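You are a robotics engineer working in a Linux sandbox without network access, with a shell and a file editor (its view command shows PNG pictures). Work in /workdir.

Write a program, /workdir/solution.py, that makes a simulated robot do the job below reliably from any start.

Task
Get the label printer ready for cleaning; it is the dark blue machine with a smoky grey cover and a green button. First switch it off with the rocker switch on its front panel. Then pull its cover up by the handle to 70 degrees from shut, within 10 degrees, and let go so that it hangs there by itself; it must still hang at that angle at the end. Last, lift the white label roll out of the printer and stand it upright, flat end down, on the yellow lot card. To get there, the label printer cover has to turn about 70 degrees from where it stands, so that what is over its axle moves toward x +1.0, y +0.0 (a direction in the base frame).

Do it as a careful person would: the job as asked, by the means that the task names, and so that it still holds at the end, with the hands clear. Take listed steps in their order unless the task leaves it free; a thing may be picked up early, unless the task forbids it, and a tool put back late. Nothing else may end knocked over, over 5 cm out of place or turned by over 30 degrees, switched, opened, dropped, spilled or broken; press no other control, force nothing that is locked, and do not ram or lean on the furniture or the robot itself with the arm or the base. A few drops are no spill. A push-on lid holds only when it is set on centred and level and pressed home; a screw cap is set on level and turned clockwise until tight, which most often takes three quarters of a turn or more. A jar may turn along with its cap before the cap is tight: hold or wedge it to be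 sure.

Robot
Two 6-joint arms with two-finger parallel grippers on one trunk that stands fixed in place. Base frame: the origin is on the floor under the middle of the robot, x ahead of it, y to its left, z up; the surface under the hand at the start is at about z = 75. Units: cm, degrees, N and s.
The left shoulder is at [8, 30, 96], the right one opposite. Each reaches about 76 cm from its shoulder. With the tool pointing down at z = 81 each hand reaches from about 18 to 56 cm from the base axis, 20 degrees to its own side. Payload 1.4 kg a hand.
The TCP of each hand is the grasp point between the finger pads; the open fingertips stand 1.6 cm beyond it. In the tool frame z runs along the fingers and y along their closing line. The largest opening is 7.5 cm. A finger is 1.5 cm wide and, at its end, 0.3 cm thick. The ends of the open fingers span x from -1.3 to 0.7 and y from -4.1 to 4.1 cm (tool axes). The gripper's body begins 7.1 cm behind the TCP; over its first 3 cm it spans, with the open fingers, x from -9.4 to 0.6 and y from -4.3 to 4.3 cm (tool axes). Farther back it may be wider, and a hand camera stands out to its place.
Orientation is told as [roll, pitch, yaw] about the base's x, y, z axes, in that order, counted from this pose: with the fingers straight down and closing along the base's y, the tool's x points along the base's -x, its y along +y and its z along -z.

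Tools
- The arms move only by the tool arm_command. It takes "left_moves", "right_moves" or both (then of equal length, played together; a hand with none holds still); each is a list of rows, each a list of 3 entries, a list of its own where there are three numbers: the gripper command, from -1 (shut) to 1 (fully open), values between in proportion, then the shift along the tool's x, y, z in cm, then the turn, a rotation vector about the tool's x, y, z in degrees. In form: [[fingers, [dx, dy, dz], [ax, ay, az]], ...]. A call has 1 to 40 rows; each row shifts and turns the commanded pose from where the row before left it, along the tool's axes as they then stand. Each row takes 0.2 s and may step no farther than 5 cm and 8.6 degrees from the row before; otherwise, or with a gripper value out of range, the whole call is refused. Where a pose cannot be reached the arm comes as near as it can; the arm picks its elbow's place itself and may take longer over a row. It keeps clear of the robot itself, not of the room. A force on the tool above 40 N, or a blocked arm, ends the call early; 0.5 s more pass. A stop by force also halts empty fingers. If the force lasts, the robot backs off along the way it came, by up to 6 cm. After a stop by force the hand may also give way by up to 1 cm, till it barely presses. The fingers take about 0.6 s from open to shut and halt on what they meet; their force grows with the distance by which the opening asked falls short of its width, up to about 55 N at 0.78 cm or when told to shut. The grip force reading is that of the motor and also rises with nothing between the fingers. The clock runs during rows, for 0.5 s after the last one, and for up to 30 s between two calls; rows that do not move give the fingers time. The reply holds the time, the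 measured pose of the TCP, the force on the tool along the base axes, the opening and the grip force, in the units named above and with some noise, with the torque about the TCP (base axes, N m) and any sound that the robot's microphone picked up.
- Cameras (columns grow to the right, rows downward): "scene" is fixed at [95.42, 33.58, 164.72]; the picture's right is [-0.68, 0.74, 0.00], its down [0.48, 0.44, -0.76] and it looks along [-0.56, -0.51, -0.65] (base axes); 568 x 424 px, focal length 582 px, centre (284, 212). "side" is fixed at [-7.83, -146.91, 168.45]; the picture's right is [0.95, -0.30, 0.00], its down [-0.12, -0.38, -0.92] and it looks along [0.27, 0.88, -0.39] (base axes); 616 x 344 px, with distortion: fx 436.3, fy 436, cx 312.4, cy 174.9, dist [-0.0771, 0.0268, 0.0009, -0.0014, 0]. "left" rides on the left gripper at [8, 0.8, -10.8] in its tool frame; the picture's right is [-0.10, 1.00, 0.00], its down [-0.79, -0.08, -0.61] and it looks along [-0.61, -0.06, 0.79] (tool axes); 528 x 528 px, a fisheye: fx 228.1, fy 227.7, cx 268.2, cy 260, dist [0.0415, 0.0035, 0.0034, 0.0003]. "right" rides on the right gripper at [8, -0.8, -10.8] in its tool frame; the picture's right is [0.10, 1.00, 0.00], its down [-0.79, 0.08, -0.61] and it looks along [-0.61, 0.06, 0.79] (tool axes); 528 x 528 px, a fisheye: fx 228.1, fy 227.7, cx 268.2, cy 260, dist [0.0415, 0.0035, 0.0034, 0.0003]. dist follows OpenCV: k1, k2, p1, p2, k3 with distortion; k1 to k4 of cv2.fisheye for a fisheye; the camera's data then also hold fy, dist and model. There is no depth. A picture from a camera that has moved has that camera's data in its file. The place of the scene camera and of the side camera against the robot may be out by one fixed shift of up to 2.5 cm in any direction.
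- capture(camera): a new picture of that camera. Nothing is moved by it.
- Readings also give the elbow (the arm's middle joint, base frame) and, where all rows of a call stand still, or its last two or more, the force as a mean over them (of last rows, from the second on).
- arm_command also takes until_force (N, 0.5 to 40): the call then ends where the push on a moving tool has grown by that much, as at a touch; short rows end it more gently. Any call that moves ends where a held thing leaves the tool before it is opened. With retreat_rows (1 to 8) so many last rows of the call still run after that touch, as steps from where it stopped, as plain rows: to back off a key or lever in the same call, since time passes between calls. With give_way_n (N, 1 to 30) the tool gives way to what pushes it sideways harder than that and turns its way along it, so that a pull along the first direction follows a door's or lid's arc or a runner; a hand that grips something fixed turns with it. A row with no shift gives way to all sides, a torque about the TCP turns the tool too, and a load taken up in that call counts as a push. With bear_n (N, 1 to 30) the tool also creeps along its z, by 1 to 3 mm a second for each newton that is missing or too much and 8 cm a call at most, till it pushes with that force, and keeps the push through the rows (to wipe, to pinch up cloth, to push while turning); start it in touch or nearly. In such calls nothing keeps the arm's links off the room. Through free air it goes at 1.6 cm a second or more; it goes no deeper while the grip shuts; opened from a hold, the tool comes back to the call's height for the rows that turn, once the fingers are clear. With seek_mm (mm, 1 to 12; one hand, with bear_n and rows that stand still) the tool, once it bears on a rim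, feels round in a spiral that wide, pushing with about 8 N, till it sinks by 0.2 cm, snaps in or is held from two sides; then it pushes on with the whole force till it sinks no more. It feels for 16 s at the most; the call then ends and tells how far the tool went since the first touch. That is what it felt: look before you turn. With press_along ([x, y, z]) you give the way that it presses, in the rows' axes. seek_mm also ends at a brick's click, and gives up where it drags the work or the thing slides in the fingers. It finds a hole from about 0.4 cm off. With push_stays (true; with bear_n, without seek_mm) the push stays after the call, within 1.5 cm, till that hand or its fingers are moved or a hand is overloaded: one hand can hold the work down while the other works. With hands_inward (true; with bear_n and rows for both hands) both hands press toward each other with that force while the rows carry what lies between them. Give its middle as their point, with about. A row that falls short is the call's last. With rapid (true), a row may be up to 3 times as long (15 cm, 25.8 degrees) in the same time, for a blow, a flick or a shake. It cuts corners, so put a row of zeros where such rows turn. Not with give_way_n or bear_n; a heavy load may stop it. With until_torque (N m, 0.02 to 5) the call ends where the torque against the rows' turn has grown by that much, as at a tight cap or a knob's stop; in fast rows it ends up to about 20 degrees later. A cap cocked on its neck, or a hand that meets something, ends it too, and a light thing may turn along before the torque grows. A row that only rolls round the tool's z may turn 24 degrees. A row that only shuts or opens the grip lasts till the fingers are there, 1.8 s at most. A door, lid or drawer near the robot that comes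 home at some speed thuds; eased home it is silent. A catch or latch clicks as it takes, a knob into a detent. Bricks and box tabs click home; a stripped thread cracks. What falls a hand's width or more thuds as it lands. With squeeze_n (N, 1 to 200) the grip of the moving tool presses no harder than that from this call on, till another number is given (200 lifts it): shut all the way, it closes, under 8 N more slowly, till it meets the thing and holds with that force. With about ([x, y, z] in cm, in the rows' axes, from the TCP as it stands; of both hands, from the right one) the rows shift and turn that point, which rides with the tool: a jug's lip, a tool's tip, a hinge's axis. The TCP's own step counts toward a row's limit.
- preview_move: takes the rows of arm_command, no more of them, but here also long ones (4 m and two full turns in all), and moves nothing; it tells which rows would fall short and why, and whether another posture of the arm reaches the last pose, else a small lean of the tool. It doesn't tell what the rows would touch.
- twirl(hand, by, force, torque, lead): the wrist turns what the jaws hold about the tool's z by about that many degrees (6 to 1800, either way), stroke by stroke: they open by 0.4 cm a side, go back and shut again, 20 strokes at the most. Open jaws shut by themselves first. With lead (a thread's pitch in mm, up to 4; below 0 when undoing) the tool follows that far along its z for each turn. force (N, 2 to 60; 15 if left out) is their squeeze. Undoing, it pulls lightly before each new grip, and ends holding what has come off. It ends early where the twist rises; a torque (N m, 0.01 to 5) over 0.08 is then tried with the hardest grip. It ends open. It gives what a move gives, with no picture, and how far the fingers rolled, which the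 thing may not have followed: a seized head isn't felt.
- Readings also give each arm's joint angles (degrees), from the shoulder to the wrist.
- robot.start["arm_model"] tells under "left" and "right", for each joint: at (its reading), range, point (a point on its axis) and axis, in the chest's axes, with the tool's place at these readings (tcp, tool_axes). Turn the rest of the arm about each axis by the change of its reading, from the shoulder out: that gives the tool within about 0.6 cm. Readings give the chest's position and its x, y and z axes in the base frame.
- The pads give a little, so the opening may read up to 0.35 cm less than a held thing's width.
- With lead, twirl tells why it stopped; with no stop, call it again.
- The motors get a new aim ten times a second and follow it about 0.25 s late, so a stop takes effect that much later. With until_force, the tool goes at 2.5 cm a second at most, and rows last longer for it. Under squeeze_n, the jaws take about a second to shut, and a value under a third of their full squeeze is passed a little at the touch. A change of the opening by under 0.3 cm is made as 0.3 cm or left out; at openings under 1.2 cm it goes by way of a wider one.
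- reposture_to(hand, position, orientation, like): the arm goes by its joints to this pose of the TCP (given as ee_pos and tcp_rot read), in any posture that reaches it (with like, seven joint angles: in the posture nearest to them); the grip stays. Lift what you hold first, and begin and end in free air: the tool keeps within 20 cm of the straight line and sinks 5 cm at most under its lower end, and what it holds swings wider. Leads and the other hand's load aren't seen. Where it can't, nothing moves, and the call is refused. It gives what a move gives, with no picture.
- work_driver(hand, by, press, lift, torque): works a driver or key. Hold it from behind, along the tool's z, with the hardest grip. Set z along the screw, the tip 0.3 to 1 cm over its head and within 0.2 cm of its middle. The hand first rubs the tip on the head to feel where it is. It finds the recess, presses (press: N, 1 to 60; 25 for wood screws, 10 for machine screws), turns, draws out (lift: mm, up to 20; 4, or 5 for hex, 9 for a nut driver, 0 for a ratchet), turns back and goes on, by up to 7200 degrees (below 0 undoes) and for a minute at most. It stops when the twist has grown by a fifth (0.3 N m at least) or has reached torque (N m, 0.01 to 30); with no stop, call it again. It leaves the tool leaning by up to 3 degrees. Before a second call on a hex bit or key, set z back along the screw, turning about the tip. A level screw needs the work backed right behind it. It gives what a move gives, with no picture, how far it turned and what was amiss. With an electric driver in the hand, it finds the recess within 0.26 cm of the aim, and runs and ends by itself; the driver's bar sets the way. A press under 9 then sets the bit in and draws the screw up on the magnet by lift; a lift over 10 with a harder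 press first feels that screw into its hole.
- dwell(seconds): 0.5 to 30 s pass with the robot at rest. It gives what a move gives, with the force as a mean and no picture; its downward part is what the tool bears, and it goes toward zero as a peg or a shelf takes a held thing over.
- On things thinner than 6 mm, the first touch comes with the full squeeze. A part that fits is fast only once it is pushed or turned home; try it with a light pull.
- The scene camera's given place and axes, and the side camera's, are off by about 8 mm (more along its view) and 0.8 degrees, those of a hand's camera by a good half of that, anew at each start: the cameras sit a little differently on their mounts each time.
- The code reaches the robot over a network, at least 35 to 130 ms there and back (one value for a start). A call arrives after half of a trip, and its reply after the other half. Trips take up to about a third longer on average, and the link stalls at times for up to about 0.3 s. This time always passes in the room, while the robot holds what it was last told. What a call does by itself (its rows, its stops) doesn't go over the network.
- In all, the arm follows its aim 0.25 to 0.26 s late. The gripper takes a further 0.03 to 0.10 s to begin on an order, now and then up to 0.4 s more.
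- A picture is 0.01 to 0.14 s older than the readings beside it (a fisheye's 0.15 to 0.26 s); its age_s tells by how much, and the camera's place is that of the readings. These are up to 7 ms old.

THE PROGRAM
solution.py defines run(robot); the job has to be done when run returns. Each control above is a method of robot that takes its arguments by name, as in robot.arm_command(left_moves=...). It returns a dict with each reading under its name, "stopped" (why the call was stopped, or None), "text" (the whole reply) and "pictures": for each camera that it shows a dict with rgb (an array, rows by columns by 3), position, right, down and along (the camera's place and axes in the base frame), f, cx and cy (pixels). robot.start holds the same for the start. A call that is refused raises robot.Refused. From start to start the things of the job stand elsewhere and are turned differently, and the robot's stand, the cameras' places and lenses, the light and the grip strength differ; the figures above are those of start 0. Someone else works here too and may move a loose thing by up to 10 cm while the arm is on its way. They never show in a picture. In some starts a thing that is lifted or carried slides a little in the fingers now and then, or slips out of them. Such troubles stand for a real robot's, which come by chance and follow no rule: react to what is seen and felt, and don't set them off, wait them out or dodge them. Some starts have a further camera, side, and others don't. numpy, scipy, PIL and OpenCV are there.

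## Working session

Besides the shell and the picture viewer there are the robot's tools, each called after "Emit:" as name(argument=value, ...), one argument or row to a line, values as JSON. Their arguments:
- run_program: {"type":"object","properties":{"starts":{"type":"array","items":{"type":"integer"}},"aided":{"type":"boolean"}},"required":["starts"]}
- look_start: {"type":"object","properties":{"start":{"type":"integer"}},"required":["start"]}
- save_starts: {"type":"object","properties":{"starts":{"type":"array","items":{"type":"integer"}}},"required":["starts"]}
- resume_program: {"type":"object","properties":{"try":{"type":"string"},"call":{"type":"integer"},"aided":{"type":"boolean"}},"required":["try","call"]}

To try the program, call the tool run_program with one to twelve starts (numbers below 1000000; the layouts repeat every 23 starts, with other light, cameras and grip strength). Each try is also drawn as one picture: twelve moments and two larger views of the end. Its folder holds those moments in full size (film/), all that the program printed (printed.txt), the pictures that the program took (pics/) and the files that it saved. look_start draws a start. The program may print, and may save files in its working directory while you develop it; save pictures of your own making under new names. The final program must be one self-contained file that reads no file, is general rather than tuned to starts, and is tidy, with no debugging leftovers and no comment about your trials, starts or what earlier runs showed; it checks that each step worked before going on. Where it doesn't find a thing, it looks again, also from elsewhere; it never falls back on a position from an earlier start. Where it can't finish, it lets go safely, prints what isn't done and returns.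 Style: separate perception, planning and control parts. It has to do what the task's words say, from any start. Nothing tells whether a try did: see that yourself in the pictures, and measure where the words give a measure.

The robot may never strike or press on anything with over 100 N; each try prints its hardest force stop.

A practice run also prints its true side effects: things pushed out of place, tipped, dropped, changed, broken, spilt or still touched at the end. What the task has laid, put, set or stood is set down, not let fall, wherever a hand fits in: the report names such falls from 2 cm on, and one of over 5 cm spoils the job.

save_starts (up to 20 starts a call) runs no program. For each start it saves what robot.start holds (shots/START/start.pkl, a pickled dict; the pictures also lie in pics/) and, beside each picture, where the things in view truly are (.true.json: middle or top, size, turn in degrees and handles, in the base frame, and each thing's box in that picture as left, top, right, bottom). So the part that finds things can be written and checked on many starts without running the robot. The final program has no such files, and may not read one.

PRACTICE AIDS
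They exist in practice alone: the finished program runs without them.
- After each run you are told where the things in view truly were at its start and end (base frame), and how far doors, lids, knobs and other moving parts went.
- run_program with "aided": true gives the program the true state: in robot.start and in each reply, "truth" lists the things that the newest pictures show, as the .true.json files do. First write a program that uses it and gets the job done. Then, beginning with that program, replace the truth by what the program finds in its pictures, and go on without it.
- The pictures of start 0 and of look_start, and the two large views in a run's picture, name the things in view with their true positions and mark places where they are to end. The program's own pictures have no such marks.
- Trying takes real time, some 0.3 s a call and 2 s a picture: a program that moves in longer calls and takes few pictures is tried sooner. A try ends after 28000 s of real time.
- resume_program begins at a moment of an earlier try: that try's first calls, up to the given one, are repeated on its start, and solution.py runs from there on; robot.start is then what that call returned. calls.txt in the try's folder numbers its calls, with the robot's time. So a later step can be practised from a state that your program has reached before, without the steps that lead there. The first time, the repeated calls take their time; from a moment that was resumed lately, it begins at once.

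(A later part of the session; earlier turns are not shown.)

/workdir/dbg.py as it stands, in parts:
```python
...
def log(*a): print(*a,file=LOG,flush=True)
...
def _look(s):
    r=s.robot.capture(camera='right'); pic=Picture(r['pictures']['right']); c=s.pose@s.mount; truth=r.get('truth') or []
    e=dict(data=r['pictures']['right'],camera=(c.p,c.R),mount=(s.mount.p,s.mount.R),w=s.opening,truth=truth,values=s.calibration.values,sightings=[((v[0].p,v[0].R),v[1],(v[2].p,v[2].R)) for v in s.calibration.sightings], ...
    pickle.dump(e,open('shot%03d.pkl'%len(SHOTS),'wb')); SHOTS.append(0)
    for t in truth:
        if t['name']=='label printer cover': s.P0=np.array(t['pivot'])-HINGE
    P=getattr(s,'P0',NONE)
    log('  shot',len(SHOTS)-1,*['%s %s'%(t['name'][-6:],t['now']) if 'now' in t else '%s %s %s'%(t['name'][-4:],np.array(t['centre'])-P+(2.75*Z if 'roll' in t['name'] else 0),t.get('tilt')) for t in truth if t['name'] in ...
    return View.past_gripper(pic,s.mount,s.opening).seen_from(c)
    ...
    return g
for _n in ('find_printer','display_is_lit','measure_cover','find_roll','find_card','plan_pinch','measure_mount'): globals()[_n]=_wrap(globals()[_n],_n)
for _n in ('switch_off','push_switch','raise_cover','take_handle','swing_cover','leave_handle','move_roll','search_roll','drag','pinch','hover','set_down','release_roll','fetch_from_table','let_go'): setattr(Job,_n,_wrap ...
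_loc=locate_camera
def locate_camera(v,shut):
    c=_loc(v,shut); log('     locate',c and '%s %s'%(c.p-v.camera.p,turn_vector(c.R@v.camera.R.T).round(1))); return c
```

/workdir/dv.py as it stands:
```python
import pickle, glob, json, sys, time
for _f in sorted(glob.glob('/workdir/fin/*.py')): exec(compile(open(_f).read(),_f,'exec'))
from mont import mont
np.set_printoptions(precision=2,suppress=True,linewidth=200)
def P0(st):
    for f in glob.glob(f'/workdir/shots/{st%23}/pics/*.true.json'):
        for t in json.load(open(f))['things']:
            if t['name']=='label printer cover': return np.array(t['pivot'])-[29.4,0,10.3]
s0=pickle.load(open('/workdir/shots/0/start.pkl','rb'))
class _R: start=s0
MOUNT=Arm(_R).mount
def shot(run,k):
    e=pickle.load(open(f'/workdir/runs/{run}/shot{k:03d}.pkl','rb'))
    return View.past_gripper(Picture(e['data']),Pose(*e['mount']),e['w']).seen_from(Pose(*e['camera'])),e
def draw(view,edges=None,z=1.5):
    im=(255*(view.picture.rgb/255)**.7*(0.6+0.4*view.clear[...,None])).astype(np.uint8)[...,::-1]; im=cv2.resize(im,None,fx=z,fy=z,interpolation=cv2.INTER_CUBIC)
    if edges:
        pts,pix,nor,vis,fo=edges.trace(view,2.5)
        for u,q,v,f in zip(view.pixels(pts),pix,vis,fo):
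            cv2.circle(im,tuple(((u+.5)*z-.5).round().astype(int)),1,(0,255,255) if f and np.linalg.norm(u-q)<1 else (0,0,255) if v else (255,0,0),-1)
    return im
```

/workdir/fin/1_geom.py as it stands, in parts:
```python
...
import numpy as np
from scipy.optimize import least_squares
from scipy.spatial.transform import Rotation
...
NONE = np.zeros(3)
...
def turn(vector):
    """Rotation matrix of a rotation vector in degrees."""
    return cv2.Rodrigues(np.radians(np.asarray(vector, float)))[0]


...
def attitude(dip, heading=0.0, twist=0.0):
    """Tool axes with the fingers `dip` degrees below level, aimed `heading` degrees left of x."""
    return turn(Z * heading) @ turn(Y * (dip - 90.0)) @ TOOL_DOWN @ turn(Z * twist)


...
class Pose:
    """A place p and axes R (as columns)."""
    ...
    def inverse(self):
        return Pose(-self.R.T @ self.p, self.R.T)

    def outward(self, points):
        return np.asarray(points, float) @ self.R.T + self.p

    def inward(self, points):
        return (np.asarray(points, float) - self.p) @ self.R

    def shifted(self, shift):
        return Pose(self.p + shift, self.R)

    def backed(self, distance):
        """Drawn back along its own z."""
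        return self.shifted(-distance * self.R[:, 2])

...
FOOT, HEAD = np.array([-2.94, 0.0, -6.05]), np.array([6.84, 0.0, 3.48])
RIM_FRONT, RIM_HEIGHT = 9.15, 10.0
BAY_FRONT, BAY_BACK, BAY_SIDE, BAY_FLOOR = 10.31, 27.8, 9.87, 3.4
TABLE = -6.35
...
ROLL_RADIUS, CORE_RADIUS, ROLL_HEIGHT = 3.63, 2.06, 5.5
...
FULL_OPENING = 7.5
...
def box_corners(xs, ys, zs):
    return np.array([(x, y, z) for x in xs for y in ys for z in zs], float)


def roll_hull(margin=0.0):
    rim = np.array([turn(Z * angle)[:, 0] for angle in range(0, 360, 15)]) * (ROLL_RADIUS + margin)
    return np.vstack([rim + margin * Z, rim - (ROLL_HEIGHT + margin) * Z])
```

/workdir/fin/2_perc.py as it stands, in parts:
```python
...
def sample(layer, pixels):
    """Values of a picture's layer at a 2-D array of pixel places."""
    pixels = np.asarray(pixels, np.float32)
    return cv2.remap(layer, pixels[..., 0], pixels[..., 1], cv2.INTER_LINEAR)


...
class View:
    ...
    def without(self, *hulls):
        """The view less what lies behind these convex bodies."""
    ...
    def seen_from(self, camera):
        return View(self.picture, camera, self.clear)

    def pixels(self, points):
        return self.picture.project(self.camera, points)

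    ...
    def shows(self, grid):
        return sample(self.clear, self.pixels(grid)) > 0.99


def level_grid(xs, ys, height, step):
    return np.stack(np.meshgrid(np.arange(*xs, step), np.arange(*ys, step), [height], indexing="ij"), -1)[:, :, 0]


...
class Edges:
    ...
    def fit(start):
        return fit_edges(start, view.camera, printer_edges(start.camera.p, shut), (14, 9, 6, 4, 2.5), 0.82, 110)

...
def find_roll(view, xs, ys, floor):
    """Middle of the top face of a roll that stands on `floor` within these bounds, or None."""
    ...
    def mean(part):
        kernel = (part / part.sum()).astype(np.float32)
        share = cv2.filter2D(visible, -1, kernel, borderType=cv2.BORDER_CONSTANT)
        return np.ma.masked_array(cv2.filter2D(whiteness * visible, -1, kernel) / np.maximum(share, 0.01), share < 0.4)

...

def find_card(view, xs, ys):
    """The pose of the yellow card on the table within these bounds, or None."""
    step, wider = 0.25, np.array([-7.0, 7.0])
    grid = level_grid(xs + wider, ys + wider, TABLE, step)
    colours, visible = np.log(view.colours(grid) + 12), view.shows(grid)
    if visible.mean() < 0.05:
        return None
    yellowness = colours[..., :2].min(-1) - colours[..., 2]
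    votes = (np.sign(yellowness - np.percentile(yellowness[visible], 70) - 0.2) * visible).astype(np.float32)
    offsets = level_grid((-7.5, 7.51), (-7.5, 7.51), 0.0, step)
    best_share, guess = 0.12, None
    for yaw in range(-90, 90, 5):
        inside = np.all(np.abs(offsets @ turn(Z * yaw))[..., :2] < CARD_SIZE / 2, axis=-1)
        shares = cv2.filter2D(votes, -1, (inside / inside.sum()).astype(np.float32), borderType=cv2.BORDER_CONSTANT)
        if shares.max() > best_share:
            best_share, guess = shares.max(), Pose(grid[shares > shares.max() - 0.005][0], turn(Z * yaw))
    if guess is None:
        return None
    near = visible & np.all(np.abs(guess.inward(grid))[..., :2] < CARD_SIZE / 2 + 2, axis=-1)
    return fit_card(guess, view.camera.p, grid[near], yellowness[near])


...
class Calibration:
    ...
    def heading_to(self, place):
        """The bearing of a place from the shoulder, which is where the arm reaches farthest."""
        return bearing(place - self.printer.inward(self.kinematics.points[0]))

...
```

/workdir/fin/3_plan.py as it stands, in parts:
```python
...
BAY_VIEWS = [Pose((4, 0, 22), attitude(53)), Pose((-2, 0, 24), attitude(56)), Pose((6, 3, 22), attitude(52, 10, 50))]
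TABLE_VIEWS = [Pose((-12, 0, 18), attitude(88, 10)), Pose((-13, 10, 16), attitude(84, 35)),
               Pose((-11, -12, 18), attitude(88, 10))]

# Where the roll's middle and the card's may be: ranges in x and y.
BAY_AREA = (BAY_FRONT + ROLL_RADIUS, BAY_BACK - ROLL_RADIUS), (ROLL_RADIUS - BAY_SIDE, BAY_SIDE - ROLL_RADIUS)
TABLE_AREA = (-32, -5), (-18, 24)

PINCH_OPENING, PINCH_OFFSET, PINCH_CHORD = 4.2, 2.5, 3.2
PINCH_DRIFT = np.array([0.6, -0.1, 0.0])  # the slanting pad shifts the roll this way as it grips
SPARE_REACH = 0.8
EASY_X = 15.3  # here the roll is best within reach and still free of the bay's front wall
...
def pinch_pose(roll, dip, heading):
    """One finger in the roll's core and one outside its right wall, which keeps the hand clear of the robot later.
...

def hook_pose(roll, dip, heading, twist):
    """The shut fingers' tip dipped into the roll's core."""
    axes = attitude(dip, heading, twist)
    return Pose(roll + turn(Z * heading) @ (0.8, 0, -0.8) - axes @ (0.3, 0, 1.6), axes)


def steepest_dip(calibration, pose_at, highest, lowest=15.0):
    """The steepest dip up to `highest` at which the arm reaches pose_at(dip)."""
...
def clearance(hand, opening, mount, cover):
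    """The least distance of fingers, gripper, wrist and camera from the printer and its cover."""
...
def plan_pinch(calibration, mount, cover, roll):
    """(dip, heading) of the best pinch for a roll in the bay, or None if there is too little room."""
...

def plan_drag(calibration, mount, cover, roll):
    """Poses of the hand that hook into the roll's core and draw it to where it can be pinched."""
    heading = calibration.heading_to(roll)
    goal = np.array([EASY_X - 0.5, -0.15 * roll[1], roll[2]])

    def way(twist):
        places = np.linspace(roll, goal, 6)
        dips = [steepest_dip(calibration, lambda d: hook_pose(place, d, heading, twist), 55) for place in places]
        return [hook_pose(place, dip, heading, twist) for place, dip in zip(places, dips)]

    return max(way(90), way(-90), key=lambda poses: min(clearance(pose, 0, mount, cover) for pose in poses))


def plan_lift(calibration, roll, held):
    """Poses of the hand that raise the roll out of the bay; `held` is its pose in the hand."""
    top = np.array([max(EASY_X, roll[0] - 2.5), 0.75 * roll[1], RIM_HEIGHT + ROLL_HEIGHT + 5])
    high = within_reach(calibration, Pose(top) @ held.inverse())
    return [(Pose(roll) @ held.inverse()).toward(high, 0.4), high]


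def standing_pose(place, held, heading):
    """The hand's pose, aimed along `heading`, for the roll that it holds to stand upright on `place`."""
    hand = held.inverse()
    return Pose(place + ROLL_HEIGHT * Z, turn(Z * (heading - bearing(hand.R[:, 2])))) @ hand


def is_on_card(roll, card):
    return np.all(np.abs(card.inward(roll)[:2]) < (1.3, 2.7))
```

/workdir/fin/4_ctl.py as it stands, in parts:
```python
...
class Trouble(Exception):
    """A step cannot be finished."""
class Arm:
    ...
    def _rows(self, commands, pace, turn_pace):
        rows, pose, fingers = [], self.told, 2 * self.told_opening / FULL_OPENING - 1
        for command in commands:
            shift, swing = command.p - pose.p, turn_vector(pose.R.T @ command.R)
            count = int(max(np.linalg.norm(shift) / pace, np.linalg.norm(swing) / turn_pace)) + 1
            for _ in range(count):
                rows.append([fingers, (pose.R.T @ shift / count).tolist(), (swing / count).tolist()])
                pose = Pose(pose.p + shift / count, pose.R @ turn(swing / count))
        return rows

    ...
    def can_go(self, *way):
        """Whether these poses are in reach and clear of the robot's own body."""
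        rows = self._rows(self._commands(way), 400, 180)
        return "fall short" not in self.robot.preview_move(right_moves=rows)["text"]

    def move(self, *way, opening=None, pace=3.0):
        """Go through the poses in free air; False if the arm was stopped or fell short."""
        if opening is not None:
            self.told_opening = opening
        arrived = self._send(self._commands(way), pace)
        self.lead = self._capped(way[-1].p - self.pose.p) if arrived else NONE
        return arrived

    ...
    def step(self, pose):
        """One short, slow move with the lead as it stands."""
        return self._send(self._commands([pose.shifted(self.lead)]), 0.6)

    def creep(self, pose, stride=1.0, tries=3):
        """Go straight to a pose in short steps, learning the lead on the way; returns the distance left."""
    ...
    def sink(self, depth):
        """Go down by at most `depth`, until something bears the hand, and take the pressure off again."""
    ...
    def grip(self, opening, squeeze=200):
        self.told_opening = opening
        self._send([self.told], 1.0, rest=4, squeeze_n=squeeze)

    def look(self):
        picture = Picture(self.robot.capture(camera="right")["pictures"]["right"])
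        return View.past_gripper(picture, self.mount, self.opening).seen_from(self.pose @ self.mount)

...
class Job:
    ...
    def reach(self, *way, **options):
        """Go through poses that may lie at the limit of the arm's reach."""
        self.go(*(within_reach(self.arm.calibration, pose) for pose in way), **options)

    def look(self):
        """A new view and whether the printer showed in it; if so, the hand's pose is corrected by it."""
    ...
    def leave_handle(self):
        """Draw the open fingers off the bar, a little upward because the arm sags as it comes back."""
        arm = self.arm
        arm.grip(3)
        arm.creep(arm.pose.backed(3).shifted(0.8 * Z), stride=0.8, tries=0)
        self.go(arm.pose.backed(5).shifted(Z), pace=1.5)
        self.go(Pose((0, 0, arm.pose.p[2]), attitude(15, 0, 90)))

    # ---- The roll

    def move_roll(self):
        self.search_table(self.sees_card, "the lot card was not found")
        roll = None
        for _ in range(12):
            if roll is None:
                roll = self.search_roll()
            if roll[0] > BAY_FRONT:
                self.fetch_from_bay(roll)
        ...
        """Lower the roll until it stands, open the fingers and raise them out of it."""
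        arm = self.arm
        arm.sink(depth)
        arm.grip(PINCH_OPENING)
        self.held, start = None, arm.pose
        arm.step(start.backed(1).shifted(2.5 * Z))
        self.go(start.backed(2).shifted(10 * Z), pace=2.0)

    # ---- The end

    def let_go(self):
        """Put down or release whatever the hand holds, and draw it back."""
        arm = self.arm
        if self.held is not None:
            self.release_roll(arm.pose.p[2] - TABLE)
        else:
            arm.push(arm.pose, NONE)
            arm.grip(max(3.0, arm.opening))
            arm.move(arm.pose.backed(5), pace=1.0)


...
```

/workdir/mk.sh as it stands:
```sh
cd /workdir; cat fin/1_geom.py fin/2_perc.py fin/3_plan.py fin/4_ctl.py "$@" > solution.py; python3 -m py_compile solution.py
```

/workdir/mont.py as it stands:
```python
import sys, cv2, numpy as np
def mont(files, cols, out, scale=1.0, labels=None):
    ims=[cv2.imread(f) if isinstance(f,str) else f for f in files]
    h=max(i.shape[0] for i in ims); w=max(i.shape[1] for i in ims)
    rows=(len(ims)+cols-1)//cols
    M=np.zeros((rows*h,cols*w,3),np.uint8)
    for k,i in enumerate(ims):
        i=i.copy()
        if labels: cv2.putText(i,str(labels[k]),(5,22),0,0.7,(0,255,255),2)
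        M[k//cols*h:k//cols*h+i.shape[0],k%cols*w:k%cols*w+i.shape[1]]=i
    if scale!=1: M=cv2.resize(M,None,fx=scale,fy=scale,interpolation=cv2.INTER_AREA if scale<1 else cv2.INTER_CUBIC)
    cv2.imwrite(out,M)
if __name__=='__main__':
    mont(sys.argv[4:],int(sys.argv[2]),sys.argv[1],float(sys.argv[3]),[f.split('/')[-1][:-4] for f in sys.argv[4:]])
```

View /workdir/v/a.png

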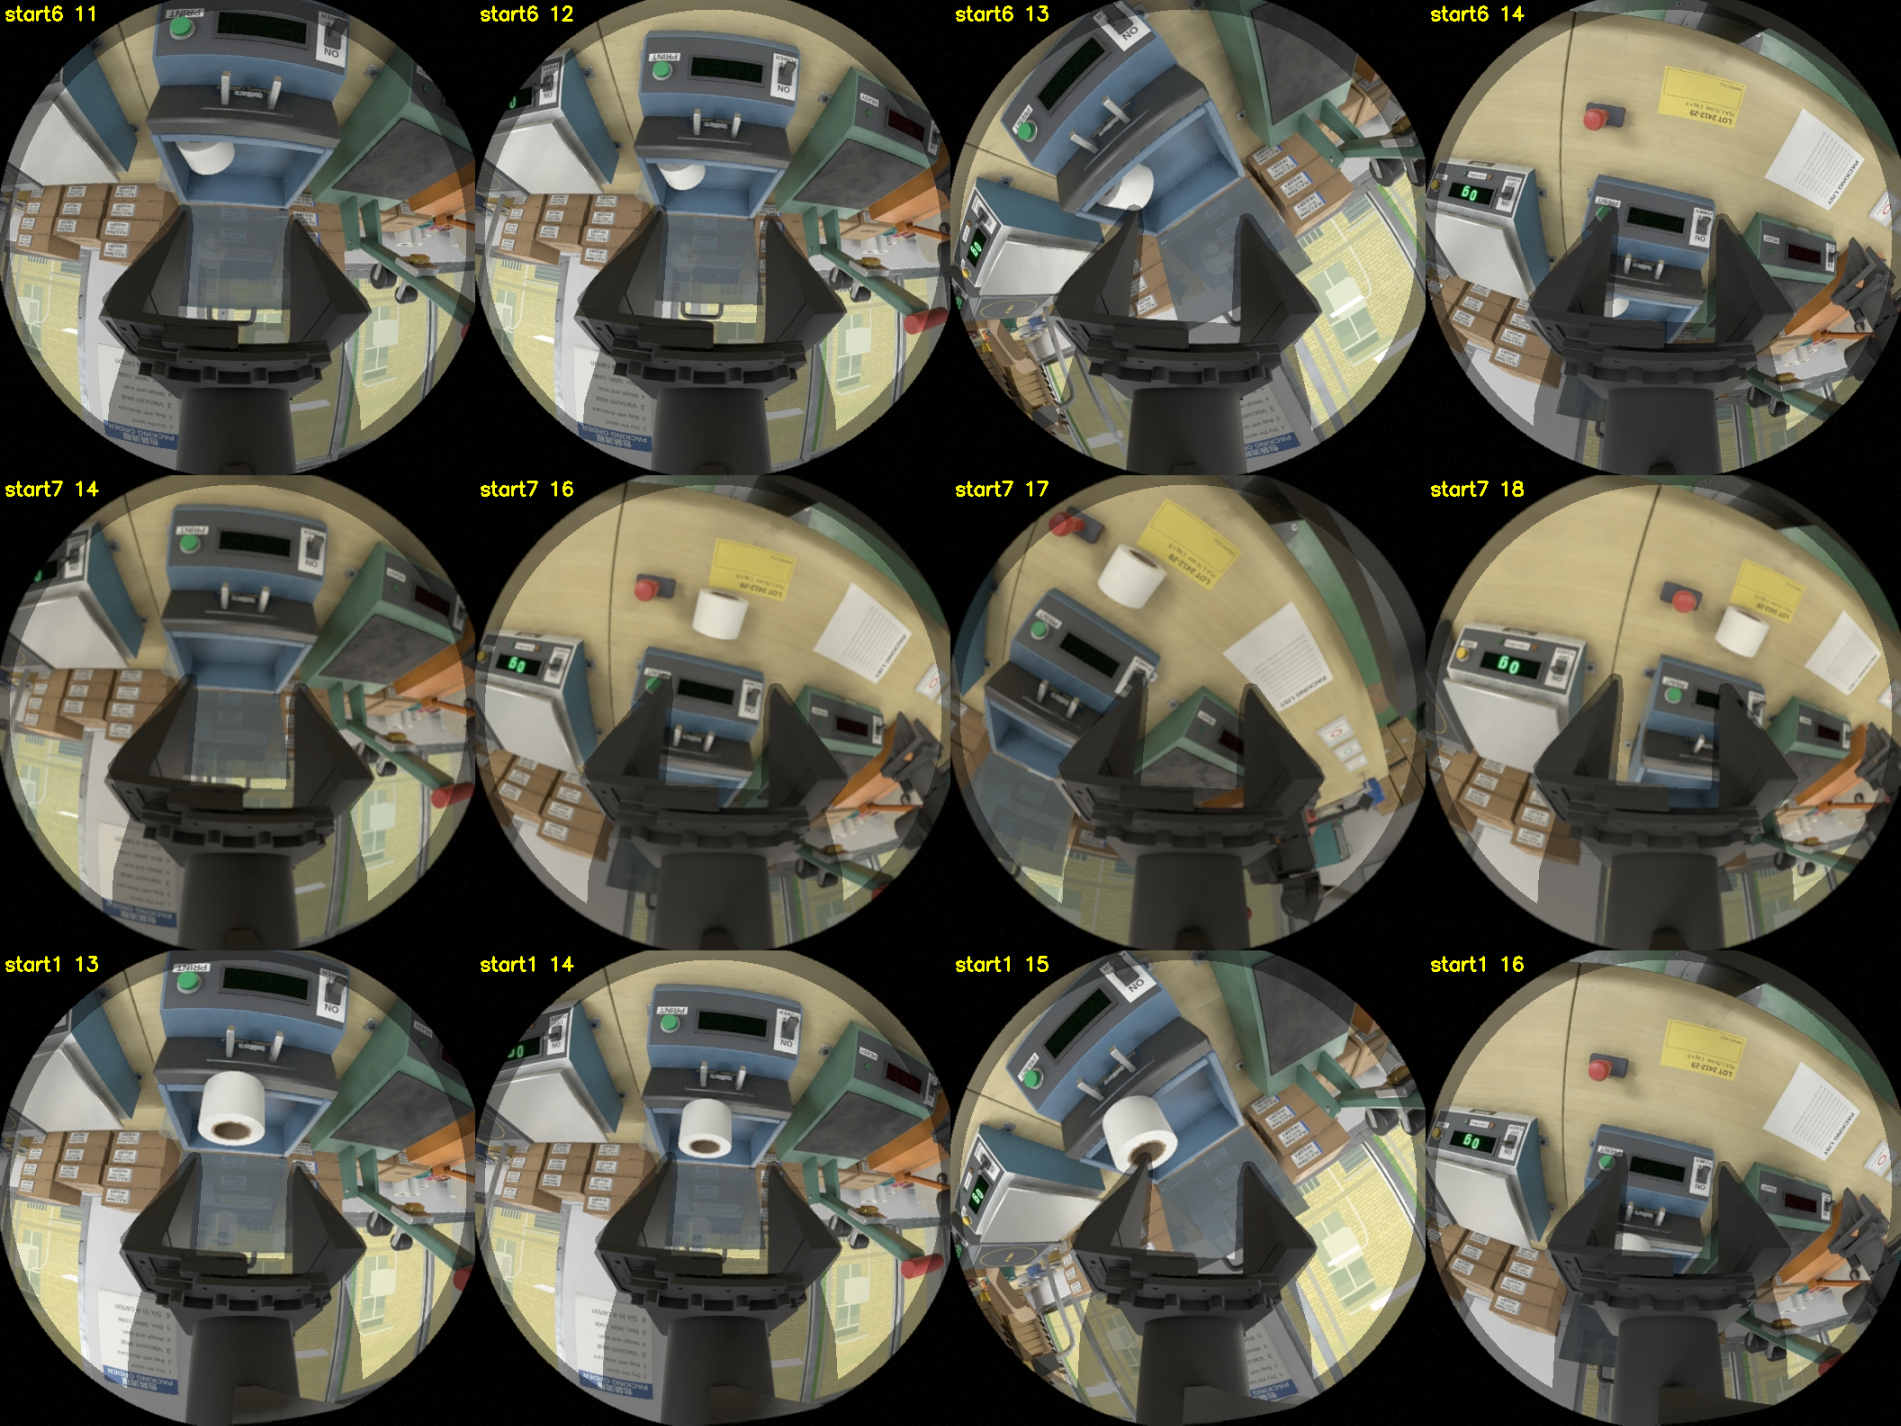

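```bash
cd /workdir; cp -r fin keep/fin_c5; cat > g1.py <<'E'
from dv import *
from scipy.optimize import minimize
def find_fallen_roll(view, xs, ys, floor, dbg=False):
    """The pose of a roll that lies on its side on `floor` (z along its axis, from its middle), or None."""
    whiteness = np.log(view.picture.rgb.min(-1) + 12)
    hull = roll_hull() + ROLL_HEIGHT / 2 * Z
    cores = (hull * (CORE_RADIUS / ROLL_RADIUS, CORE_RADIUS / ROLL_RADIUS, 1)).reshape(2, -1, 3)

    def pose_for(x, y, yaw):
        return Pose((x, y, floor + ROLL_RADIUS), attitude(0, yaw))

    def unlikeness(values):
        pose = pose_for(*values)
        outline = cv2.convexHull((8 * view.pixels(pose.outward(hull))).astype(np.int32))
        core = cores[int(pose.inward(view.camera.p)[2] < 0)]
        white, near = np.zeros((2, *whiteness.shape), np.uint8)
        cv2.fillConvexPoly(white, outline, 255, cv2.LINE_AA, 3)
        cv2.polylines(near, [outline], True, 1, 17, shift=3)
        near = np.nonzero((near | white) * (view.clear > 0))
        if abs(pose.inward(view.camera.p)[2]) > ROLL_HEIGHT / 2:
            cv2.fillConvexPoly(white, (8 * view.pixels(pose.outward(core))).astype(np.int32), 0, cv2.LINE_AA, 3)
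        if len(near[0])<200 or np.ptp(white[near])==0: return 1.0
        return 1 - np.corrcoef(white[near], whiteness[near])[0, 1]

    grid = level_grid(xs + np.array([-5., 5]), ys + np.array([-5., 5]), floor + ROLL_RADIUS, 0.5)
    seen=view.shows(grid); flat = sample(whiteness, view.pixels(grid)); 
    if seen.mean()<0.05: return None
    flat=np.where(seen,flat,np.median(flat[seen]))
    spots = cv2.GaussianBlur(flat, (0, 0), 4) - cv2.GaussianBlur(flat, (0, 0), 10)
    peaks = spots == cv2.dilate(spots, np.ones((9, 9), np.uint8))
    fits=[]
    for place in grid[peaks][np.argsort(-spots[peaks])[:2]]:
        for yaw in range(0,180,45):
            start=np.array([*place[:2],yaw])
            fits.append(minimize(unlikeness,start,method='Nelder-Mead',options=dict(initial_simplex=start+np.vstack([NONE,np.diag([1.5,1.5,20])]),maxfev=70)))
    fits.sort(key=lambda f:f.fun)
    if dbg: print('   ',[(f.x.round(1).tolist(),round(1-f.fun,2)) for f in fits[:4]])
    return pose_for(*fits[0].x)
if __name__=='__main__':
    HEADBOX=box_corners((6.8,BAY_FRONT),(-11,11),(3,RIM_HEIGHT))
    for r,ks in (('031_start6',range(11,17)),('031_start7',range(13,19)),('031_start1',range(13,19)),('031_start11',range(11,17))):
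        for n,k in enumerate(ks):
            v,e=shot(r,k); c=locate_camera(v,False); v=v.seen_from(c or v.camera)
            t=[t for t in e['truth'] if 'roll' in t['name']]
            t0=time.time()
            print(r,k,[(np.array(t['centre'])-P0(int(r[9:])),t['yaw'],t['tilt']) for t in t])
            if n<3: find_fallen_roll(v.without(HEADBOX),*BAY_AREA,BAY_FLOOR,True); print('     rim',find_roll(v,(6.5,11),(-10,10),RIM_HEIGHT))
            else: find_fallen_roll(v,*TABLE_AREA,TABLE,True)
    print(time.time()-t0)
E
python3 g1.py
```

```text
031_start6 11 [(array([14.2, -5. ,  7. ]), 102.0, 90)]
    [([13.9, -5.0, 17.4], np.float64(0.93)), ([14.1, -4.2, 160.5], np.float64(0.93)), ([15.1, -4.3, 98.8], np.float64(0.81)), ([14.9, -4.4, 99.9], np.float64(0.81))]
     rim None
031_start6 12 [(array([14.2, -5. ,  7. ]), 102.0, 90)]
    [([14.0, -4.2, 162.1], np.float64(0.95)), ([13.9, -4.2, 163.8], np.float64(0.95)), ([14.1, -4.0, 157.0], np.float64(0.94)), ([14.9, -4.8, 67.5], np.float64(0.81))]
     rim None
031_start6 13 [(array([14.2, -5. ,  7. ]), 102.0, 90)]
    [([14.1, -5.0, 13.4], np.float64(0.95)), ([14.0, -4.8, 21.2], np.float64(0.93)), ([13.9, -4.0, 146.5], np.float64(0.9)), ([14.6, -4.2, 80.8], np.float64(0.74))]
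     rim None
031_start6 14 [(array([14.2, -5. ,  7. ]), 102.0, 90)]
    [([-20.7, 22.0, -3.1], np.float64(0.59)), ([-20.7, 22.0, 176.5], np.float64(0.58)), ([-20.8, 22.0, -2.9], np.float64(0.58)), ([-14.3, 21.5, -6.0], np.float64(0.55))]
031_start6 15 [(array([14.2, -5. ,  7. ]), 102.0, 90)]
    [([-20.8, 22.3, 172.2], np.float64(0.62)), ([-20.8, 22.3, -6.2], np.float64(0.62)), ([-14.8, 21.7, 175.6], np.float64(0.53)), ([-14.9, 21.8, -1.9], np.float64(0.53))]
031_start6 16 [(array([14.2, -5. ,  7. ]), 102.0, 90)]
    [([-20.5, 21.7, 172.2], np.float64(0.54)), ([-20.5, 21.7, -6.9], np.float64(0.54)), ([-14.2, 21.1, 176.3], np.float64(0.54)), ([-14.1, 21.2, -4.1], np.float64(0.53))]
031_start7 13 []
    [([12.2, 1.6, 100.9], np.float64(0.75)), ([12.1, 1.6, 103.6], np.float64(0.75)), ([12.1, 0.8, 83.0], np.float64(0.73)), ([11.0, 2.0, 184.2], np.float64(0.72))]
     rim None
031_start7 14 [(array([-12.2,  -0.2,  -2.8]), 91.0, 90)]
    [([12.0, 1.6, 93.5], np.float64(0.74)), ([11.9, 1.5, 91.3], np.float64(0.74)), ([12.4, 2.2, 111.9], np.float64(0.73)), ([10.7, 2.9, 175.3], np.float64(0.67))]
     rim None
031_start7 15 [(array([-12.2,  -0.2,  -2.8]), 91.0, 90)]
    [([11.8, 3.9, 173.5], np.float64(0.78)), ([12.4, 3.6, 63.2], np.float64(0.77)), ([12.5, 3.5, 64.5], np.float64(0.77)), ([13.3, 3.7, 108.7], np.float64(0.73))]
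     rim None
031_start7 16 [(array([-12.2,  -0.2,  -2.8]), 91.0, 90)]
    [([-12.4, -0.1, 181.3], np.float64(0.95)), ([-12.4, -0.1, 1.2], np.float64(0.95)), ([-12.0, -0.4, 99.9], np.float64(0.74)), ([-12.0, -0.5, 97.3], np.float64(0.74))]
031_start7 17 [(array([-12.2,  -0.2,  -2.8]), 91.0, 90)]
    [([-12.4, -0.0, 0.7], np.float64(0.93)), ([-12.4, -0.1, 180.5], np.float64(0.93)), ([-11.3, 0.1, 95.2], np.float64(0.73)), ([-11.3, 0.2, 94.6], np.float64(0.73))]
031_start7 18 [(array([-12.2,  -0.2,  -2.8]), 91.0, 90)]
    [([-12.4, -0.1, 181.2], np.float64(0.95)), ([-12.4, -0.1, 1.0], np.float64(0.95)), ([-12.0, -0.2, 94.8], np.float64(0.69)), ([-12.0, -0.6, 96.2], np.float64(0.68))]
031_start1 13 [(array([10. , -1.5, 12.8]), 160.0, 0)]
    [([15.2, -3.2, 82.5], np.float64(0.63)), ([13.9, -2.8, -0.5], np.float64(0.58)), ([13.9, -3.4, 186.3], np.float64(0.57)), ([22.1, -4.8, 78.6], np.float64(0.49))]
     rim [ 9.91 -1.37 15.61]
031_start1 14 [(array([10. , -1.5, 12.8]), 160.0, 0)]
    [([15.3, -1.9, -56.9], np.float64(0.56)), ([14.6, -3.3, 187.7], np.float64(0.56)), ([22.5, -4.3, 80.6], np.float64(0.48)), ([22.7, -4.0, 84.5], np.float64(0.47))]
     rim [ 9.84 -1.43 15.66]
031_start1 15 [(array([10. , -1.5, 12.8]), 160.0, 0)]
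    [([14.1, -2.2, 55.4], np.float64(0.54)), ([20.9, -3.3, 77.0], np.float64(0.49)), ([20.9, -3.3, 77.7], np.float64(0.48)), ([20.9, -3.2, 79.3], np.float64(0.48))]
     rim [10.01 -1.63 15.58]
031_start1 16 [(array([10. , -1.5, 12.8]), 160.0, 0)]
    [([-20.7, 22.2, -4.1], np.float64(0.59)), ([-20.8, 22.1, -3.5], np.float64(0.59)), ([-20.8, 22.1, 172.8], np.float64(0.59)), ([-14.4, 21.5, -6.5], np.float64(0.54))]
031_start1 17 [(array([10. , -1.5, 12.8]), 160.0, 0)]
    [([-20.8, 22.3, -6.9], np.float64(0.63)), ([-20.8, 22.3, 174.1], np.float64(0.63)), ([-37.1, 6.8, 86.9], np.float64(0.5)), ([-20.8, 20.1, 85.9], np.float64(0.5))]
031_start1 18 [(array([10. , -1.5, 12.8]), 160.0, 0)]
    [([-20.6, 21.8, -6.2], np.float64(0.56)), ([-20.6, 21.8, 173.8], np.float64(0.56)), ([-14.2, 21.2, -4.2], np.float64(0.54)), ([-14.2, 21.1, 175.5], np.float64(0.53))]
031_start11 11 []
    [([10.9, 0.9, 82.5], np.float64(0.77)), ([12.1, 2.3, 115.8], np.float64(0.71)), ([12.1, 2.2, 116.3], np.float64(0.71)), ([10.9, 3.1, 148.9], np.float64(0.7))]
     rim None
031_start11 12 []
    [([11.9, 3.2, 132.4], np.float64(0.71)), ([13.5, 0.6, 65.4], np.float64(0.7)), ([13.5, 0.8, 69.0], np.float64(0.7)), ([10.9, 2.4, 180.1], np.float64(0.66))]
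     rim None
031_start11 13 []
    [([11.1, 4.2, 178.2], np.float64(0.81)), ([11.2, 4.0, 4.8], np.float64(0.81)), ([12.2, 3.9, 101.8], np.float64(0.77)), ([12.6, 4.0, 109.4], np.float64(0.76))]
     rim None
031_start11 14 [(array([-23.5,  -2.4,  -3.6]), -172.0, 180)]
    [([-18.8, 21.9, -5.0], np.float64(0.65)), ([-18.8, 22.0, -3.9], np.float64(0.65)), ([-18.8, 22.0, 173.5], np.float64(0.65)), ([-13.5, 30.1, 174.1], np.float64(0.5))]
031_start11 15 [(array([-23.5,  -2.4,  -3.6]), -172.0, 180)]
    [([-18.9, 22.2, -5.6], np.float64(0.67)), ([-19.0, 22.2, 175.1], np.float64(0.67)), ([-8.5, -11.2, 13.7], np.float64(0.52)), ([-8.5, -11.2, 193.9], np.float64(0.52))]
031_start11 16 [(array([-23.5,  -2.4,  -3.6]), -172.0, 180)]
    [([-18.8, 21.5, -4.1], np.float64(0.63)), ([-18.8, 21.6, -4.5], np.float64(0.63)), ([-18.6, 21.8, 164.9], np.float64(0.6)), ([-13.5, 28.0, -6.2], np.float64(0.47))]
0.6202564239501953
```

```bash
cd /workdir; python3 - <<'E'
import re
def sub(f,a,b,n=1):
    s=open(f).read(); assert s.count(a)>=1,(f,a); assert n==0 or s.count(a)==n,(f,a,s.count(a)); open(f,'w').write(s.replace(a,b))
G,P,L,C=['fin/%s.py'%n for n in('1_geom','2_perc','3_plan','4_ctl')]
sub(G,'import least_squares','import least_squares, minimize')
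sub(G,'''def roll_hull(margin=0.0):
    rim = np.array([turn(Z * angle)[:, 0] for angle in range(0, 360, 15)]) * (ROLL_RADIUS + margin)
''','''def circle(radius):
    return radius * np.array([turn(Z * angle)[:, 0] for angle in range(0, 360, 15)])


def roll_hull(margin=0.0):
    rim = circle(ROLL_RADIUS + margin)
''')
sub(P,'''def find_card(view, xs, ys):''','''def fallen_likeness(view, whiteness, roll):
    """How well the whiteness agrees with the outline and the core of a roll that lies at this pose."""
    def outline(points):
        return cv2.convexHull((8 * view.pixels(roll.outward(points))).astype(np.int32))

    white, around = np.zeros((2, *whiteness.shape), np.uint8)
    body, ahead = outline(roll_hull() + ROLL_HEIGHT / 2 * Z), roll.inward(view.camera.p)[2]
    cv2.fillConvexPoly(white, body, 255, cv2.LINE_AA, 3)
    cv2.polylines(around, [body], True, 255, 17, shift=3)
    near = ((white | around) > 0) & (view.clear > 0)
    if abs(ahead) > ROLL_HEIGHT / 2:
        cv2.fillConvexPoly(white, outline(circle(CORE_RADIUS) + np.sign(ahead) * ROLL_HEIGHT / 2 * Z), 0, shift=3)
    if min(np.sum(white[near] > 128), np.sum(white[near] < 128)) < 200:
        return 0.0
    return np.corrcoef(white[near], whiteness[near])[0, 1]


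def find_fallen_roll(view, xs, ys, floor):
    """The pose of a roll that lies on its side on `floor`, in its middle and with z along its axis, or None."""
    def pose_for(values):
        return Pose((*values[:2], floor + ROLL_RADIUS), attitude(0, values[2]))

    view = view.without(box_corners((HEAD[0], BAY_FRONT), (-11, 11), (BAY_FLOOR, RIM_HEIGHT)))
    whiteness, wider = np.log(view.picture.rgb.min(-1) + 12), np.array([-4.0, 4.0])
    grid = level_grid(xs + wider, ys + wider, floor + ROLL_RADIUS, 0.5)
    flat, visible = sample(whiteness, view.pixels(grid)), view.shows(grid)
    if not visible.any():
        return None
    flat[~visible] = np.median(flat[visible])
    spots = cv2.GaussianBlur(flat, (0, 0), 4) - cv2.GaussianBlur(flat, (0, 0), 10)
    peaks = spots == cv2.dilate(spots, np.ones((9, 9), np.uint8))
    steps = np.vstack([NONE, np.diag([1.5, 1.5, 20])])
    fits = [minimize(lambda values: -fallen_likeness(view, whiteness, pose_for(values)), NONE, method="Nelder-Mead",
                     options={"initial_simplex": steps + (x, y, yaw), "maxfev": 70})
            for x, y, _ in grid[peaks][np.argsort(-spots[peaks])[:3]] for yaw in range(0, 180, 45)]
    best = min(fits, key=lambda fit: fit.fun)
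    return pose_for(best.x) if -best.fun > 0.86 else None


def find_card(view, xs, ys):''')

sub(L,'''# Where the roll's middle and the card's may be: ranges in x and y.
BAY_AREA = (BAY_FRONT + ROLL_RADIUS, BAY_BACK - ROLL_RADIUS), (ROLL_RADIUS - BAY_SIDE, BAY_SIDE - ROLL_RADIUS)
TABLE_AREA = (-32, -5), (-18, 24)
''','''# Where the roll's middle and the card's may be: ranges in x and y.
BAY_AREA = (BAY_FRONT + ROLL_RADIUS, BAY_BACK - ROLL_RADIUS), (ROLL_RADIUS - BAY_SIDE, BAY_SIDE - ROLL_RADIUS)
RIM_AREA = (HEAD[0], BAY_FRONT), (-10, 10)
TABLE_AREA = (-32, -5), (-18, 24)
EASY_TABLE_AREA = (-25, -7), (-10, 16)
''')
sub(L,'''def hook_pose(roll, dip, heading, twist):
    """The shut fingers' tip dipped into the roll's core."""
    axes = attitude(dip, heading, twist)
    return Pose(roll + turn(Z * heading) @ (0.8, 0, -0.8) - axes @ (0.3, 0, 1.6), axes)
''','''def tip_pose(place, dip, heading, twist=0.0):
    """The shut fingers' tip at a place."""
    axes = attitude(dip, heading, twist)
    return Pose(place - axes @ (0.3, 0, 1.6), axes)
''')
s=open(L).read()
a=s.index('def plan_drag('); b=s.index('def plan_lift(')
s=s[:a]+'''def plan_stroke(calibration, mount, cover, places):
    """Poses of the hand that lead the shut fingers' tip through places in the bay."""
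    heading = calibration.heading_to(places[0])

    def way(twist):
        dips = [steepest_dip(calibration, lambda d: tip_pose(place, d, heading, twist), 55) for place in places]
        return [tip_pose(place, dip, heading, twist) for place, dip in zip(places, dips)]

    return max(way(90), way(-90), key=lambda poses: min(clearance(pose, 0, mount, cover) for pose in poses))


def dragging_places(roll, heading):
    """Places for a fingertip that hooks into the roll's core and draws it to where it can be pinched."""
    return np.linspace(roll, (EASY_X - 0.5, -0.15 * roll[1], roll[2]), 6) + turn(Z * heading) @ (0.8, 0, -0.8)


def righting_places(fallen, area):
    """Places for a fingertip on a fallen roll that tip it onto one end, or else first slide it back to make room.

    It is not tipped away from the robot, where its other end would rise against the fingers."""
    low, high = np.transpose(area) + ((0.5,), (-0.5,))

    def cost(choice):
        way, slide = choice
        lying_and_standing = (fallen.p + np.outer((-slide, ROLL_HEIGHT / 2 + ROLL_RADIUS - slide), way))[:, :2]
        outside = np.linalg.norm(lying_and_standing - np.clip(lying_and_standing, low, high), axis=1).sum()
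        off_middle = np.linalg.norm(lying_and_standing[1] - (low + high) / 2)
        return outside + 0.02 * off_middle + 0.5 * (slide > 0) + 0.1 * slide + 9 * (way[0] > 0.6)

    way, slide = min(((sense * fallen.R[:, 2], slide) for sense in (1, -1) for slide in range(9)), key=cost)
    edge, touch = fallen.p + ROLL_HEIGHT / 2 * way - ROLL_RADIUS * Z, 2 * ROLL_RADIUS * Z - 1.8 * way
    if slide:
        return edge + touch - np.outer(np.arange(slide + 1), way)
    arc = [turn(angle * np.cross(Z, way)) @ touch for angle in range(0, 57, 7)]
    return edge + np.array(arc + [6.3 * way + 6.5 * Z, 7.5 * way + 8 * Z])


'''+s[b:]
open(L,'w').write(s)

sub(C,'''        rows, pose, fingers = [], self.told, 2 * self.told_opening / FULL_OPENING - 1''','''        rows, pose, fingers = [], self.told, min(1.0, 2 * self.told_opening / FULL_OPENING - 1)''')
s=open(C).read()
a=s.index('    # ---- The roll\n'); b=s.index('    # ---- The end')
s=s[:a]+'''    # ---- Finding the roll and the card

    def views(self, poses):
        for pose in poses:
            self.reach(pose, opening=FULL_OPENING)
            yield self.look()[0]

    def sees_card(self, view):
        card = find_card(view, *TABLE_AREA)
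        self.card = card or self.card
        return card is not None

    def search_printer(self):
        for view in self.views(BAY_VIEWS):
            for find, area, floor in ((find_roll, BAY_AREA, BAY_FLOOR), (find_roll, RIM_AREA, RIM_HEIGHT),
                                      (find_fallen_roll, BAY_AREA, BAY_FLOOR)):
                roll = find(view, *area, floor)
                if roll is not None:
                    return roll
        return None

    def search_table(self):
        standing = None
        for view in self.views(TABLE_VIEWS):
            roll = find_roll(view, *TABLE_AREA, TABLE)
            if roll is not None:
                standing = roll
                if self.sees_card(view.without(roll + roll_hull(0.1))):
                    break
            elif standing is None:
                fallen = find_fallen_roll(view, *TABLE_AREA, TABLE)
                if fallen is not None:
                    return fallen
        return standing

    def search_roll(self, on_table):
        """The middle of the standing roll's top, looked for on the table first or in the printer first.

        A roll that has fallen on its side is tipped upright."""
        for _ in range(7):
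            for search in (self.search_table, self.search_printer)[::1 if on_table else -1]:
                roll = search()
                if roll is not None:
                    break
            else:
                raise Trouble("the roll is seen neither in the printer nor on the table")
            if not isinstance(roll, Pose):
                return roll
            on_table = roll.p[2] < BAY_FLOOR
            self.right_roll(roll, on_table)
        raise Trouble("the roll has fallen on its side and does not come upright")

    def look_again(self, roll):
        """The roll's place from close by, or None if it is no longer about where it was."""
        around = np.array([-1.0, 1.0])
        seen = find_roll(self.look()[0], roll[0] + around, roll[1] + around, roll[2] - ROLL_HEIGHT)
        return seen if seen is not None and np.linalg.norm(seen - roll) < 1.8 else None

    # ---- Moving things with a fingertip

    def stroke_for(self, places):
        """Poses of the hand that lead the shut fingers' tip through places in the bay or over the table."""
        arm = self.arm
        if places[0][2] > BAY_FLOOR:
            return plan_stroke(arm.calibration, arm.mount, self.cover, places)
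        nearest = min(places, key=lambda place: place[0])
        heading = self.free_heading(lambda aim: tip_pose(nearest, 80, aim))
        return [tip_pose(place, 80, heading) for place in places]

    def rub(self, way):
        """Set the fingertip down at the first pose, draw it through the others with a light push, and raise it."""
        arm = self.arm
        arm.creep(way[0].shifted(Z), stride=1.5)
        arm.sink(3.0)
        lower = (arm.pose.p[2] - way[0].p[2] - 0.4) * Z
        for pose in way[1:]:
            arm.step(pose.shifted(lower))
        self.reach(arm.pose.shifted(8 * Z), pace=1.5)

    def right_roll(self, fallen, on_table):
        """Look at the fallen roll from close by, then give it one stroke toward standing."""
        area, around = EASY_TABLE_AREA if on_table else BAY_AREA, np.array([-1.0, 1.0])
        for _ in range(3):
            way = self.stroke_for(righting_places(fallen, area))
            self.reach(way[0].shifted(9 * Z - 4 * X), way[0].shifted(4 * Z), opening=0)
            planned, (x, y, z) = fallen, fallen.p
            fallen = find_fallen_roll(self.look()[0], x + around, y + around, z - ROLL_RADIUS) or fallen
            if np.linalg.norm(fallen.p - planned.p) < 0.7 and abs(fallen.R[:, 2] @ planned.R[:, 2]) > 0.97:
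                break
        self.rub([pose.shifted(fallen.p - planned.p) for pose in way])

    def drag(self, roll):
        arm = self.arm
        way = self.stroke_for(dragging_places(roll, arm.calibration.heading_to(roll)))
        self.reach(Pose((8, 0, 21), way[0].R), way[0].backed(6).shifted(Z), opening=0)
        seen = self.look_again(roll)
        if seen is not None:
            arm.creep(way[0].shifted(seen - roll).backed(2).shifted(0.5 * Z), stride=1.5)
            arm.creep(way[0].shifted(seen - roll), tries=1)
            for pose in way[1:]:
                arm.creep(pose, stride=1.2, tries=0)
        self.reach(arm.pose.shifted(3 * Z), Pose((7, 0, 21), arm.pose.R), pace=1.5)

    # ---- Moving the roll

    def move_roll(self):
        if not any(self.sees_card(view) for view in self.views(TABLE_VIEWS)):
            raise Trouble("the lot card was not found")
        roll = self.search_roll(on_table=False)
        for _ in range(12):
            if roll[2] > BAY_FLOOR:
                self.fetch_from_printer(roll)
            else:
                self.fetch_from_table(roll)
            stood = self.held is not None and self.set_down()
            roll = self.search_roll(on_table=self.arm.pose.p[0] < FOOT[0])
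            if stood and is_on_card(roll, self.card):
                return
        raise Trouble("the roll does not get onto the card")

    def fetch_from_printer(self, roll):
        """Lift the roll out, or else draw it nearer if the hand cannot yet pinch it."""
        arm = self.arm
        pinch = plan_pinch(arm.calibration, arm.mount, self.cover, roll)
        if pinch is None:
            self.drag(roll)
        elif self.pinch(roll, *pinch):
            roll = arm.pose.outward(self.held.p)
            if self.carry(*plan_lift(arm.calibration, roll, self.held), pace=1.0):
                self.carry(standing_pose(np.array([1.0, 0.0, RIM_HEIGHT + 4.5]), self.held, 15), pace=2.0)

    def fetch_from_table(self, roll):
        if self.pinch(roll, 52, self.free_heading(lambda aim: pinch_pose(roll, 52, aim))):
            self.carry(self.arm.pose.shifted(9 * Z), pace=1.0)

    def pinch(self, roll, dip, heading):
        """Pinch the roll's wall; where that fails, the hand is drawn back open."""
        arm = self.arm
        ready = pinch_pose(roll, dip, heading).backed(6).shifted(Z)
        self.reach(ready.shifted(4 * Z), ready, opening=PINCH_OPENING)
        roll = self.look_again(roll)
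        if roll is not None:
            grasp = pinch_pose(roll, dip, heading)
            arm.creep(grasp.backed(2.5).shifted(0.3 * Z), stride=1.5)
            for least_opening in (1.9, 1.7):  # the deeper the finger sits in the core, the wider the grip
                if arm.creep(grasp, stride=0.9, tries=1) > 1.0:
                    break
                arm.grip(0, squeeze=35)
                if least_opening < arm.opening < 3.0:
                    self.held = grasp.inverse() @ Pose(roll + turn(Z * heading) @ PINCH_DRIFT)
                    return True
                arm.grip(PINCH_OPENING)
        self.reach(ready, ready.shifted(4 * Z), pace=1.5)
        return False

    def keeps_roll(self):
        """Whether the roll is still in the fingers; if not, the hand opens and backs off."""
        if self.arm.reply["stopped"]:
            self.arm.grip(0, squeeze=35)
        if self.arm.opening < 1.0:
            self.held = None
            self.reach(self.arm.pose.shifted(5 * Z).backed(2), opening=PINCH_OPENING, pace=1.5)
        return self.held is not None

    def carry(self, *way, **options):
        """Move with the roll; False if it has left the fingers."""
        for poses in (way, way[-1:]):
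            arrived = self.arm.move(*poses, **options)
            if not self.keeps_roll():
                return False
            if arrived or np.linalg.norm(self.arm.pose.p - way[-1].p) < 2:
                return True
        raise Trouble("the arm was stopped while it carried the roll")

    def free_heading(self, pose_at):
        """The straightest heading at which the hand can work at pose_at(heading) on the table, clear of the robot."""
        for margin, headings in ((1.2, range(40, 77, 4)), (0.0, range(68, 93, 4))):
            for heading in headings:
                low = pose_at(heading).shifted(-margin * X - Z)
                if self.arm.can_go(low.shifted(11 * Z), low):
                    return heading
        raise Trouble("the place on the table is out of reach")

    def standing_on(self, place):
        """The hand's pose for the held roll to stand at a place on the table."""
        return standing_pose(place, self.held, self.free_heading(lambda aim: standing_pose(place, self.held, aim)))

    def hover(self, height):
        """Hold the roll over the card and look at that again; True if it lies right below."""
        place = self.card.p
        return self.carry(self.standing_on(place).shifted(height * Z), pace=2.0) and \\
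            self.sees_card(self.look()[0]) and np.linalg.norm(self.card.p - place) < 2.5

    def set_down(self):
        """Stand the held roll on the card; False if it has left the fingers on the way."""
        for height in (9, 9, 14, 9):
            if self.held is None or self.hover(height) and height < 10:
                break
        if self.held is None:
            return False
        standing = self.standing_on(self.card.p)
        if not self.carry(standing.shifted(4 * Z), pace=1.0):
            return False
        self.arm.creep(standing.shifted(1.8 * Z))
        if not self.keeps_roll():
            return False
        self.arm.sink(4.5)
        self.release_roll()
        return True

    def release_roll(self):
        """Open the fingers and raise them out of the standing roll."""
        arm = self.arm
        arm.grip(PINCH_OPENING)
        self.held, start = None, arm.pose
        arm.step(start.backed(1).shifted(2.5 * Z))
        self.reach(start.backed(2).shifted(10 * Z), pace=2.0)

'''+s[b:]
s=s.replace('''            self.release_roll(arm.pose.p[2] - TABLE)
''','''            arm.sink(arm.pose.p[2] - TABLE)
            self.release_roll()
''')
open(C,'w').write(s)
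sub('dbg.py',"'find_roll','find_card'","'find_roll','find_fallen_roll','find_card'")
sub('dbg.py',"'drag','pinch'","'drag','right_roll','stroke_for','pinch'")
sub('dbg.py',"'%s %s %s'%(t['name'][-4:],np.array(t['centre'])-P+(2.75*Z if 'roll' in t['name'] else 0),t.get('tilt'))","'%s %s %s/%s'%(t['name'][-4:],np.array(t['centre'])-P+(2.75*Z if 'roll' in t['name'] else 0),t.get('tilt'),t.get('yaw'))")
E
bash mk.sh dbg.py drop.py; cat probe.py; grep -n . runs/031_start7/calls.txt | tail -30 | cut -c1-120
```

```text
def run(robot):
    s=robot.start
    print([l for l in s['text'].split('\n') if not l.startswith(('left_','chest'))])
    for cam in ('right','scene'):
        r=robot.capture(camera=cam)
        for t in r.get('truth') or []:
            if 'roll' in t['name'] or 'card' in t['name']: print(cam,{k:v for k,v in t.items() if k in('name','centre','tilt','turn','axis')})
104:104 143.7 s arm_command
105:105 145.1 s arm_command
106:106 146.2 s arm_command
107:107 147.5 s arm_command
108:108 148.7 s arm_command
109:109 150.0 s arm_command
110:110 151.3 s arm_command
111:111 157.7 s arm_command
112:112 161.5 s arm_command
113:113 163.8 s arm_command
114:114 163.9 s preview_move
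115:115 165.6 s arm_command
116:116 167.8 s arm_command
117:117 169.5 s arm_command
118:118 171.1 s arm_command
119:119 172.9 s arm_command
120:120 173.1 s capture
121:121 174.8 s arm_command
122:122 174.9 s capture
123:123 177.4 s arm_command
124:124 177.6 s capture
125:125 180.5 s arm_command
126:126 180.7 s capture
127:127 182.8 s arm_command
128:128 182.9 s capture
129:129 185.8 s arm_command
130:130 185.9 s capture
131:131 187.3 s arm_command
132:132 189.0 s arm_command
133:133 190.8 s arm_command
```

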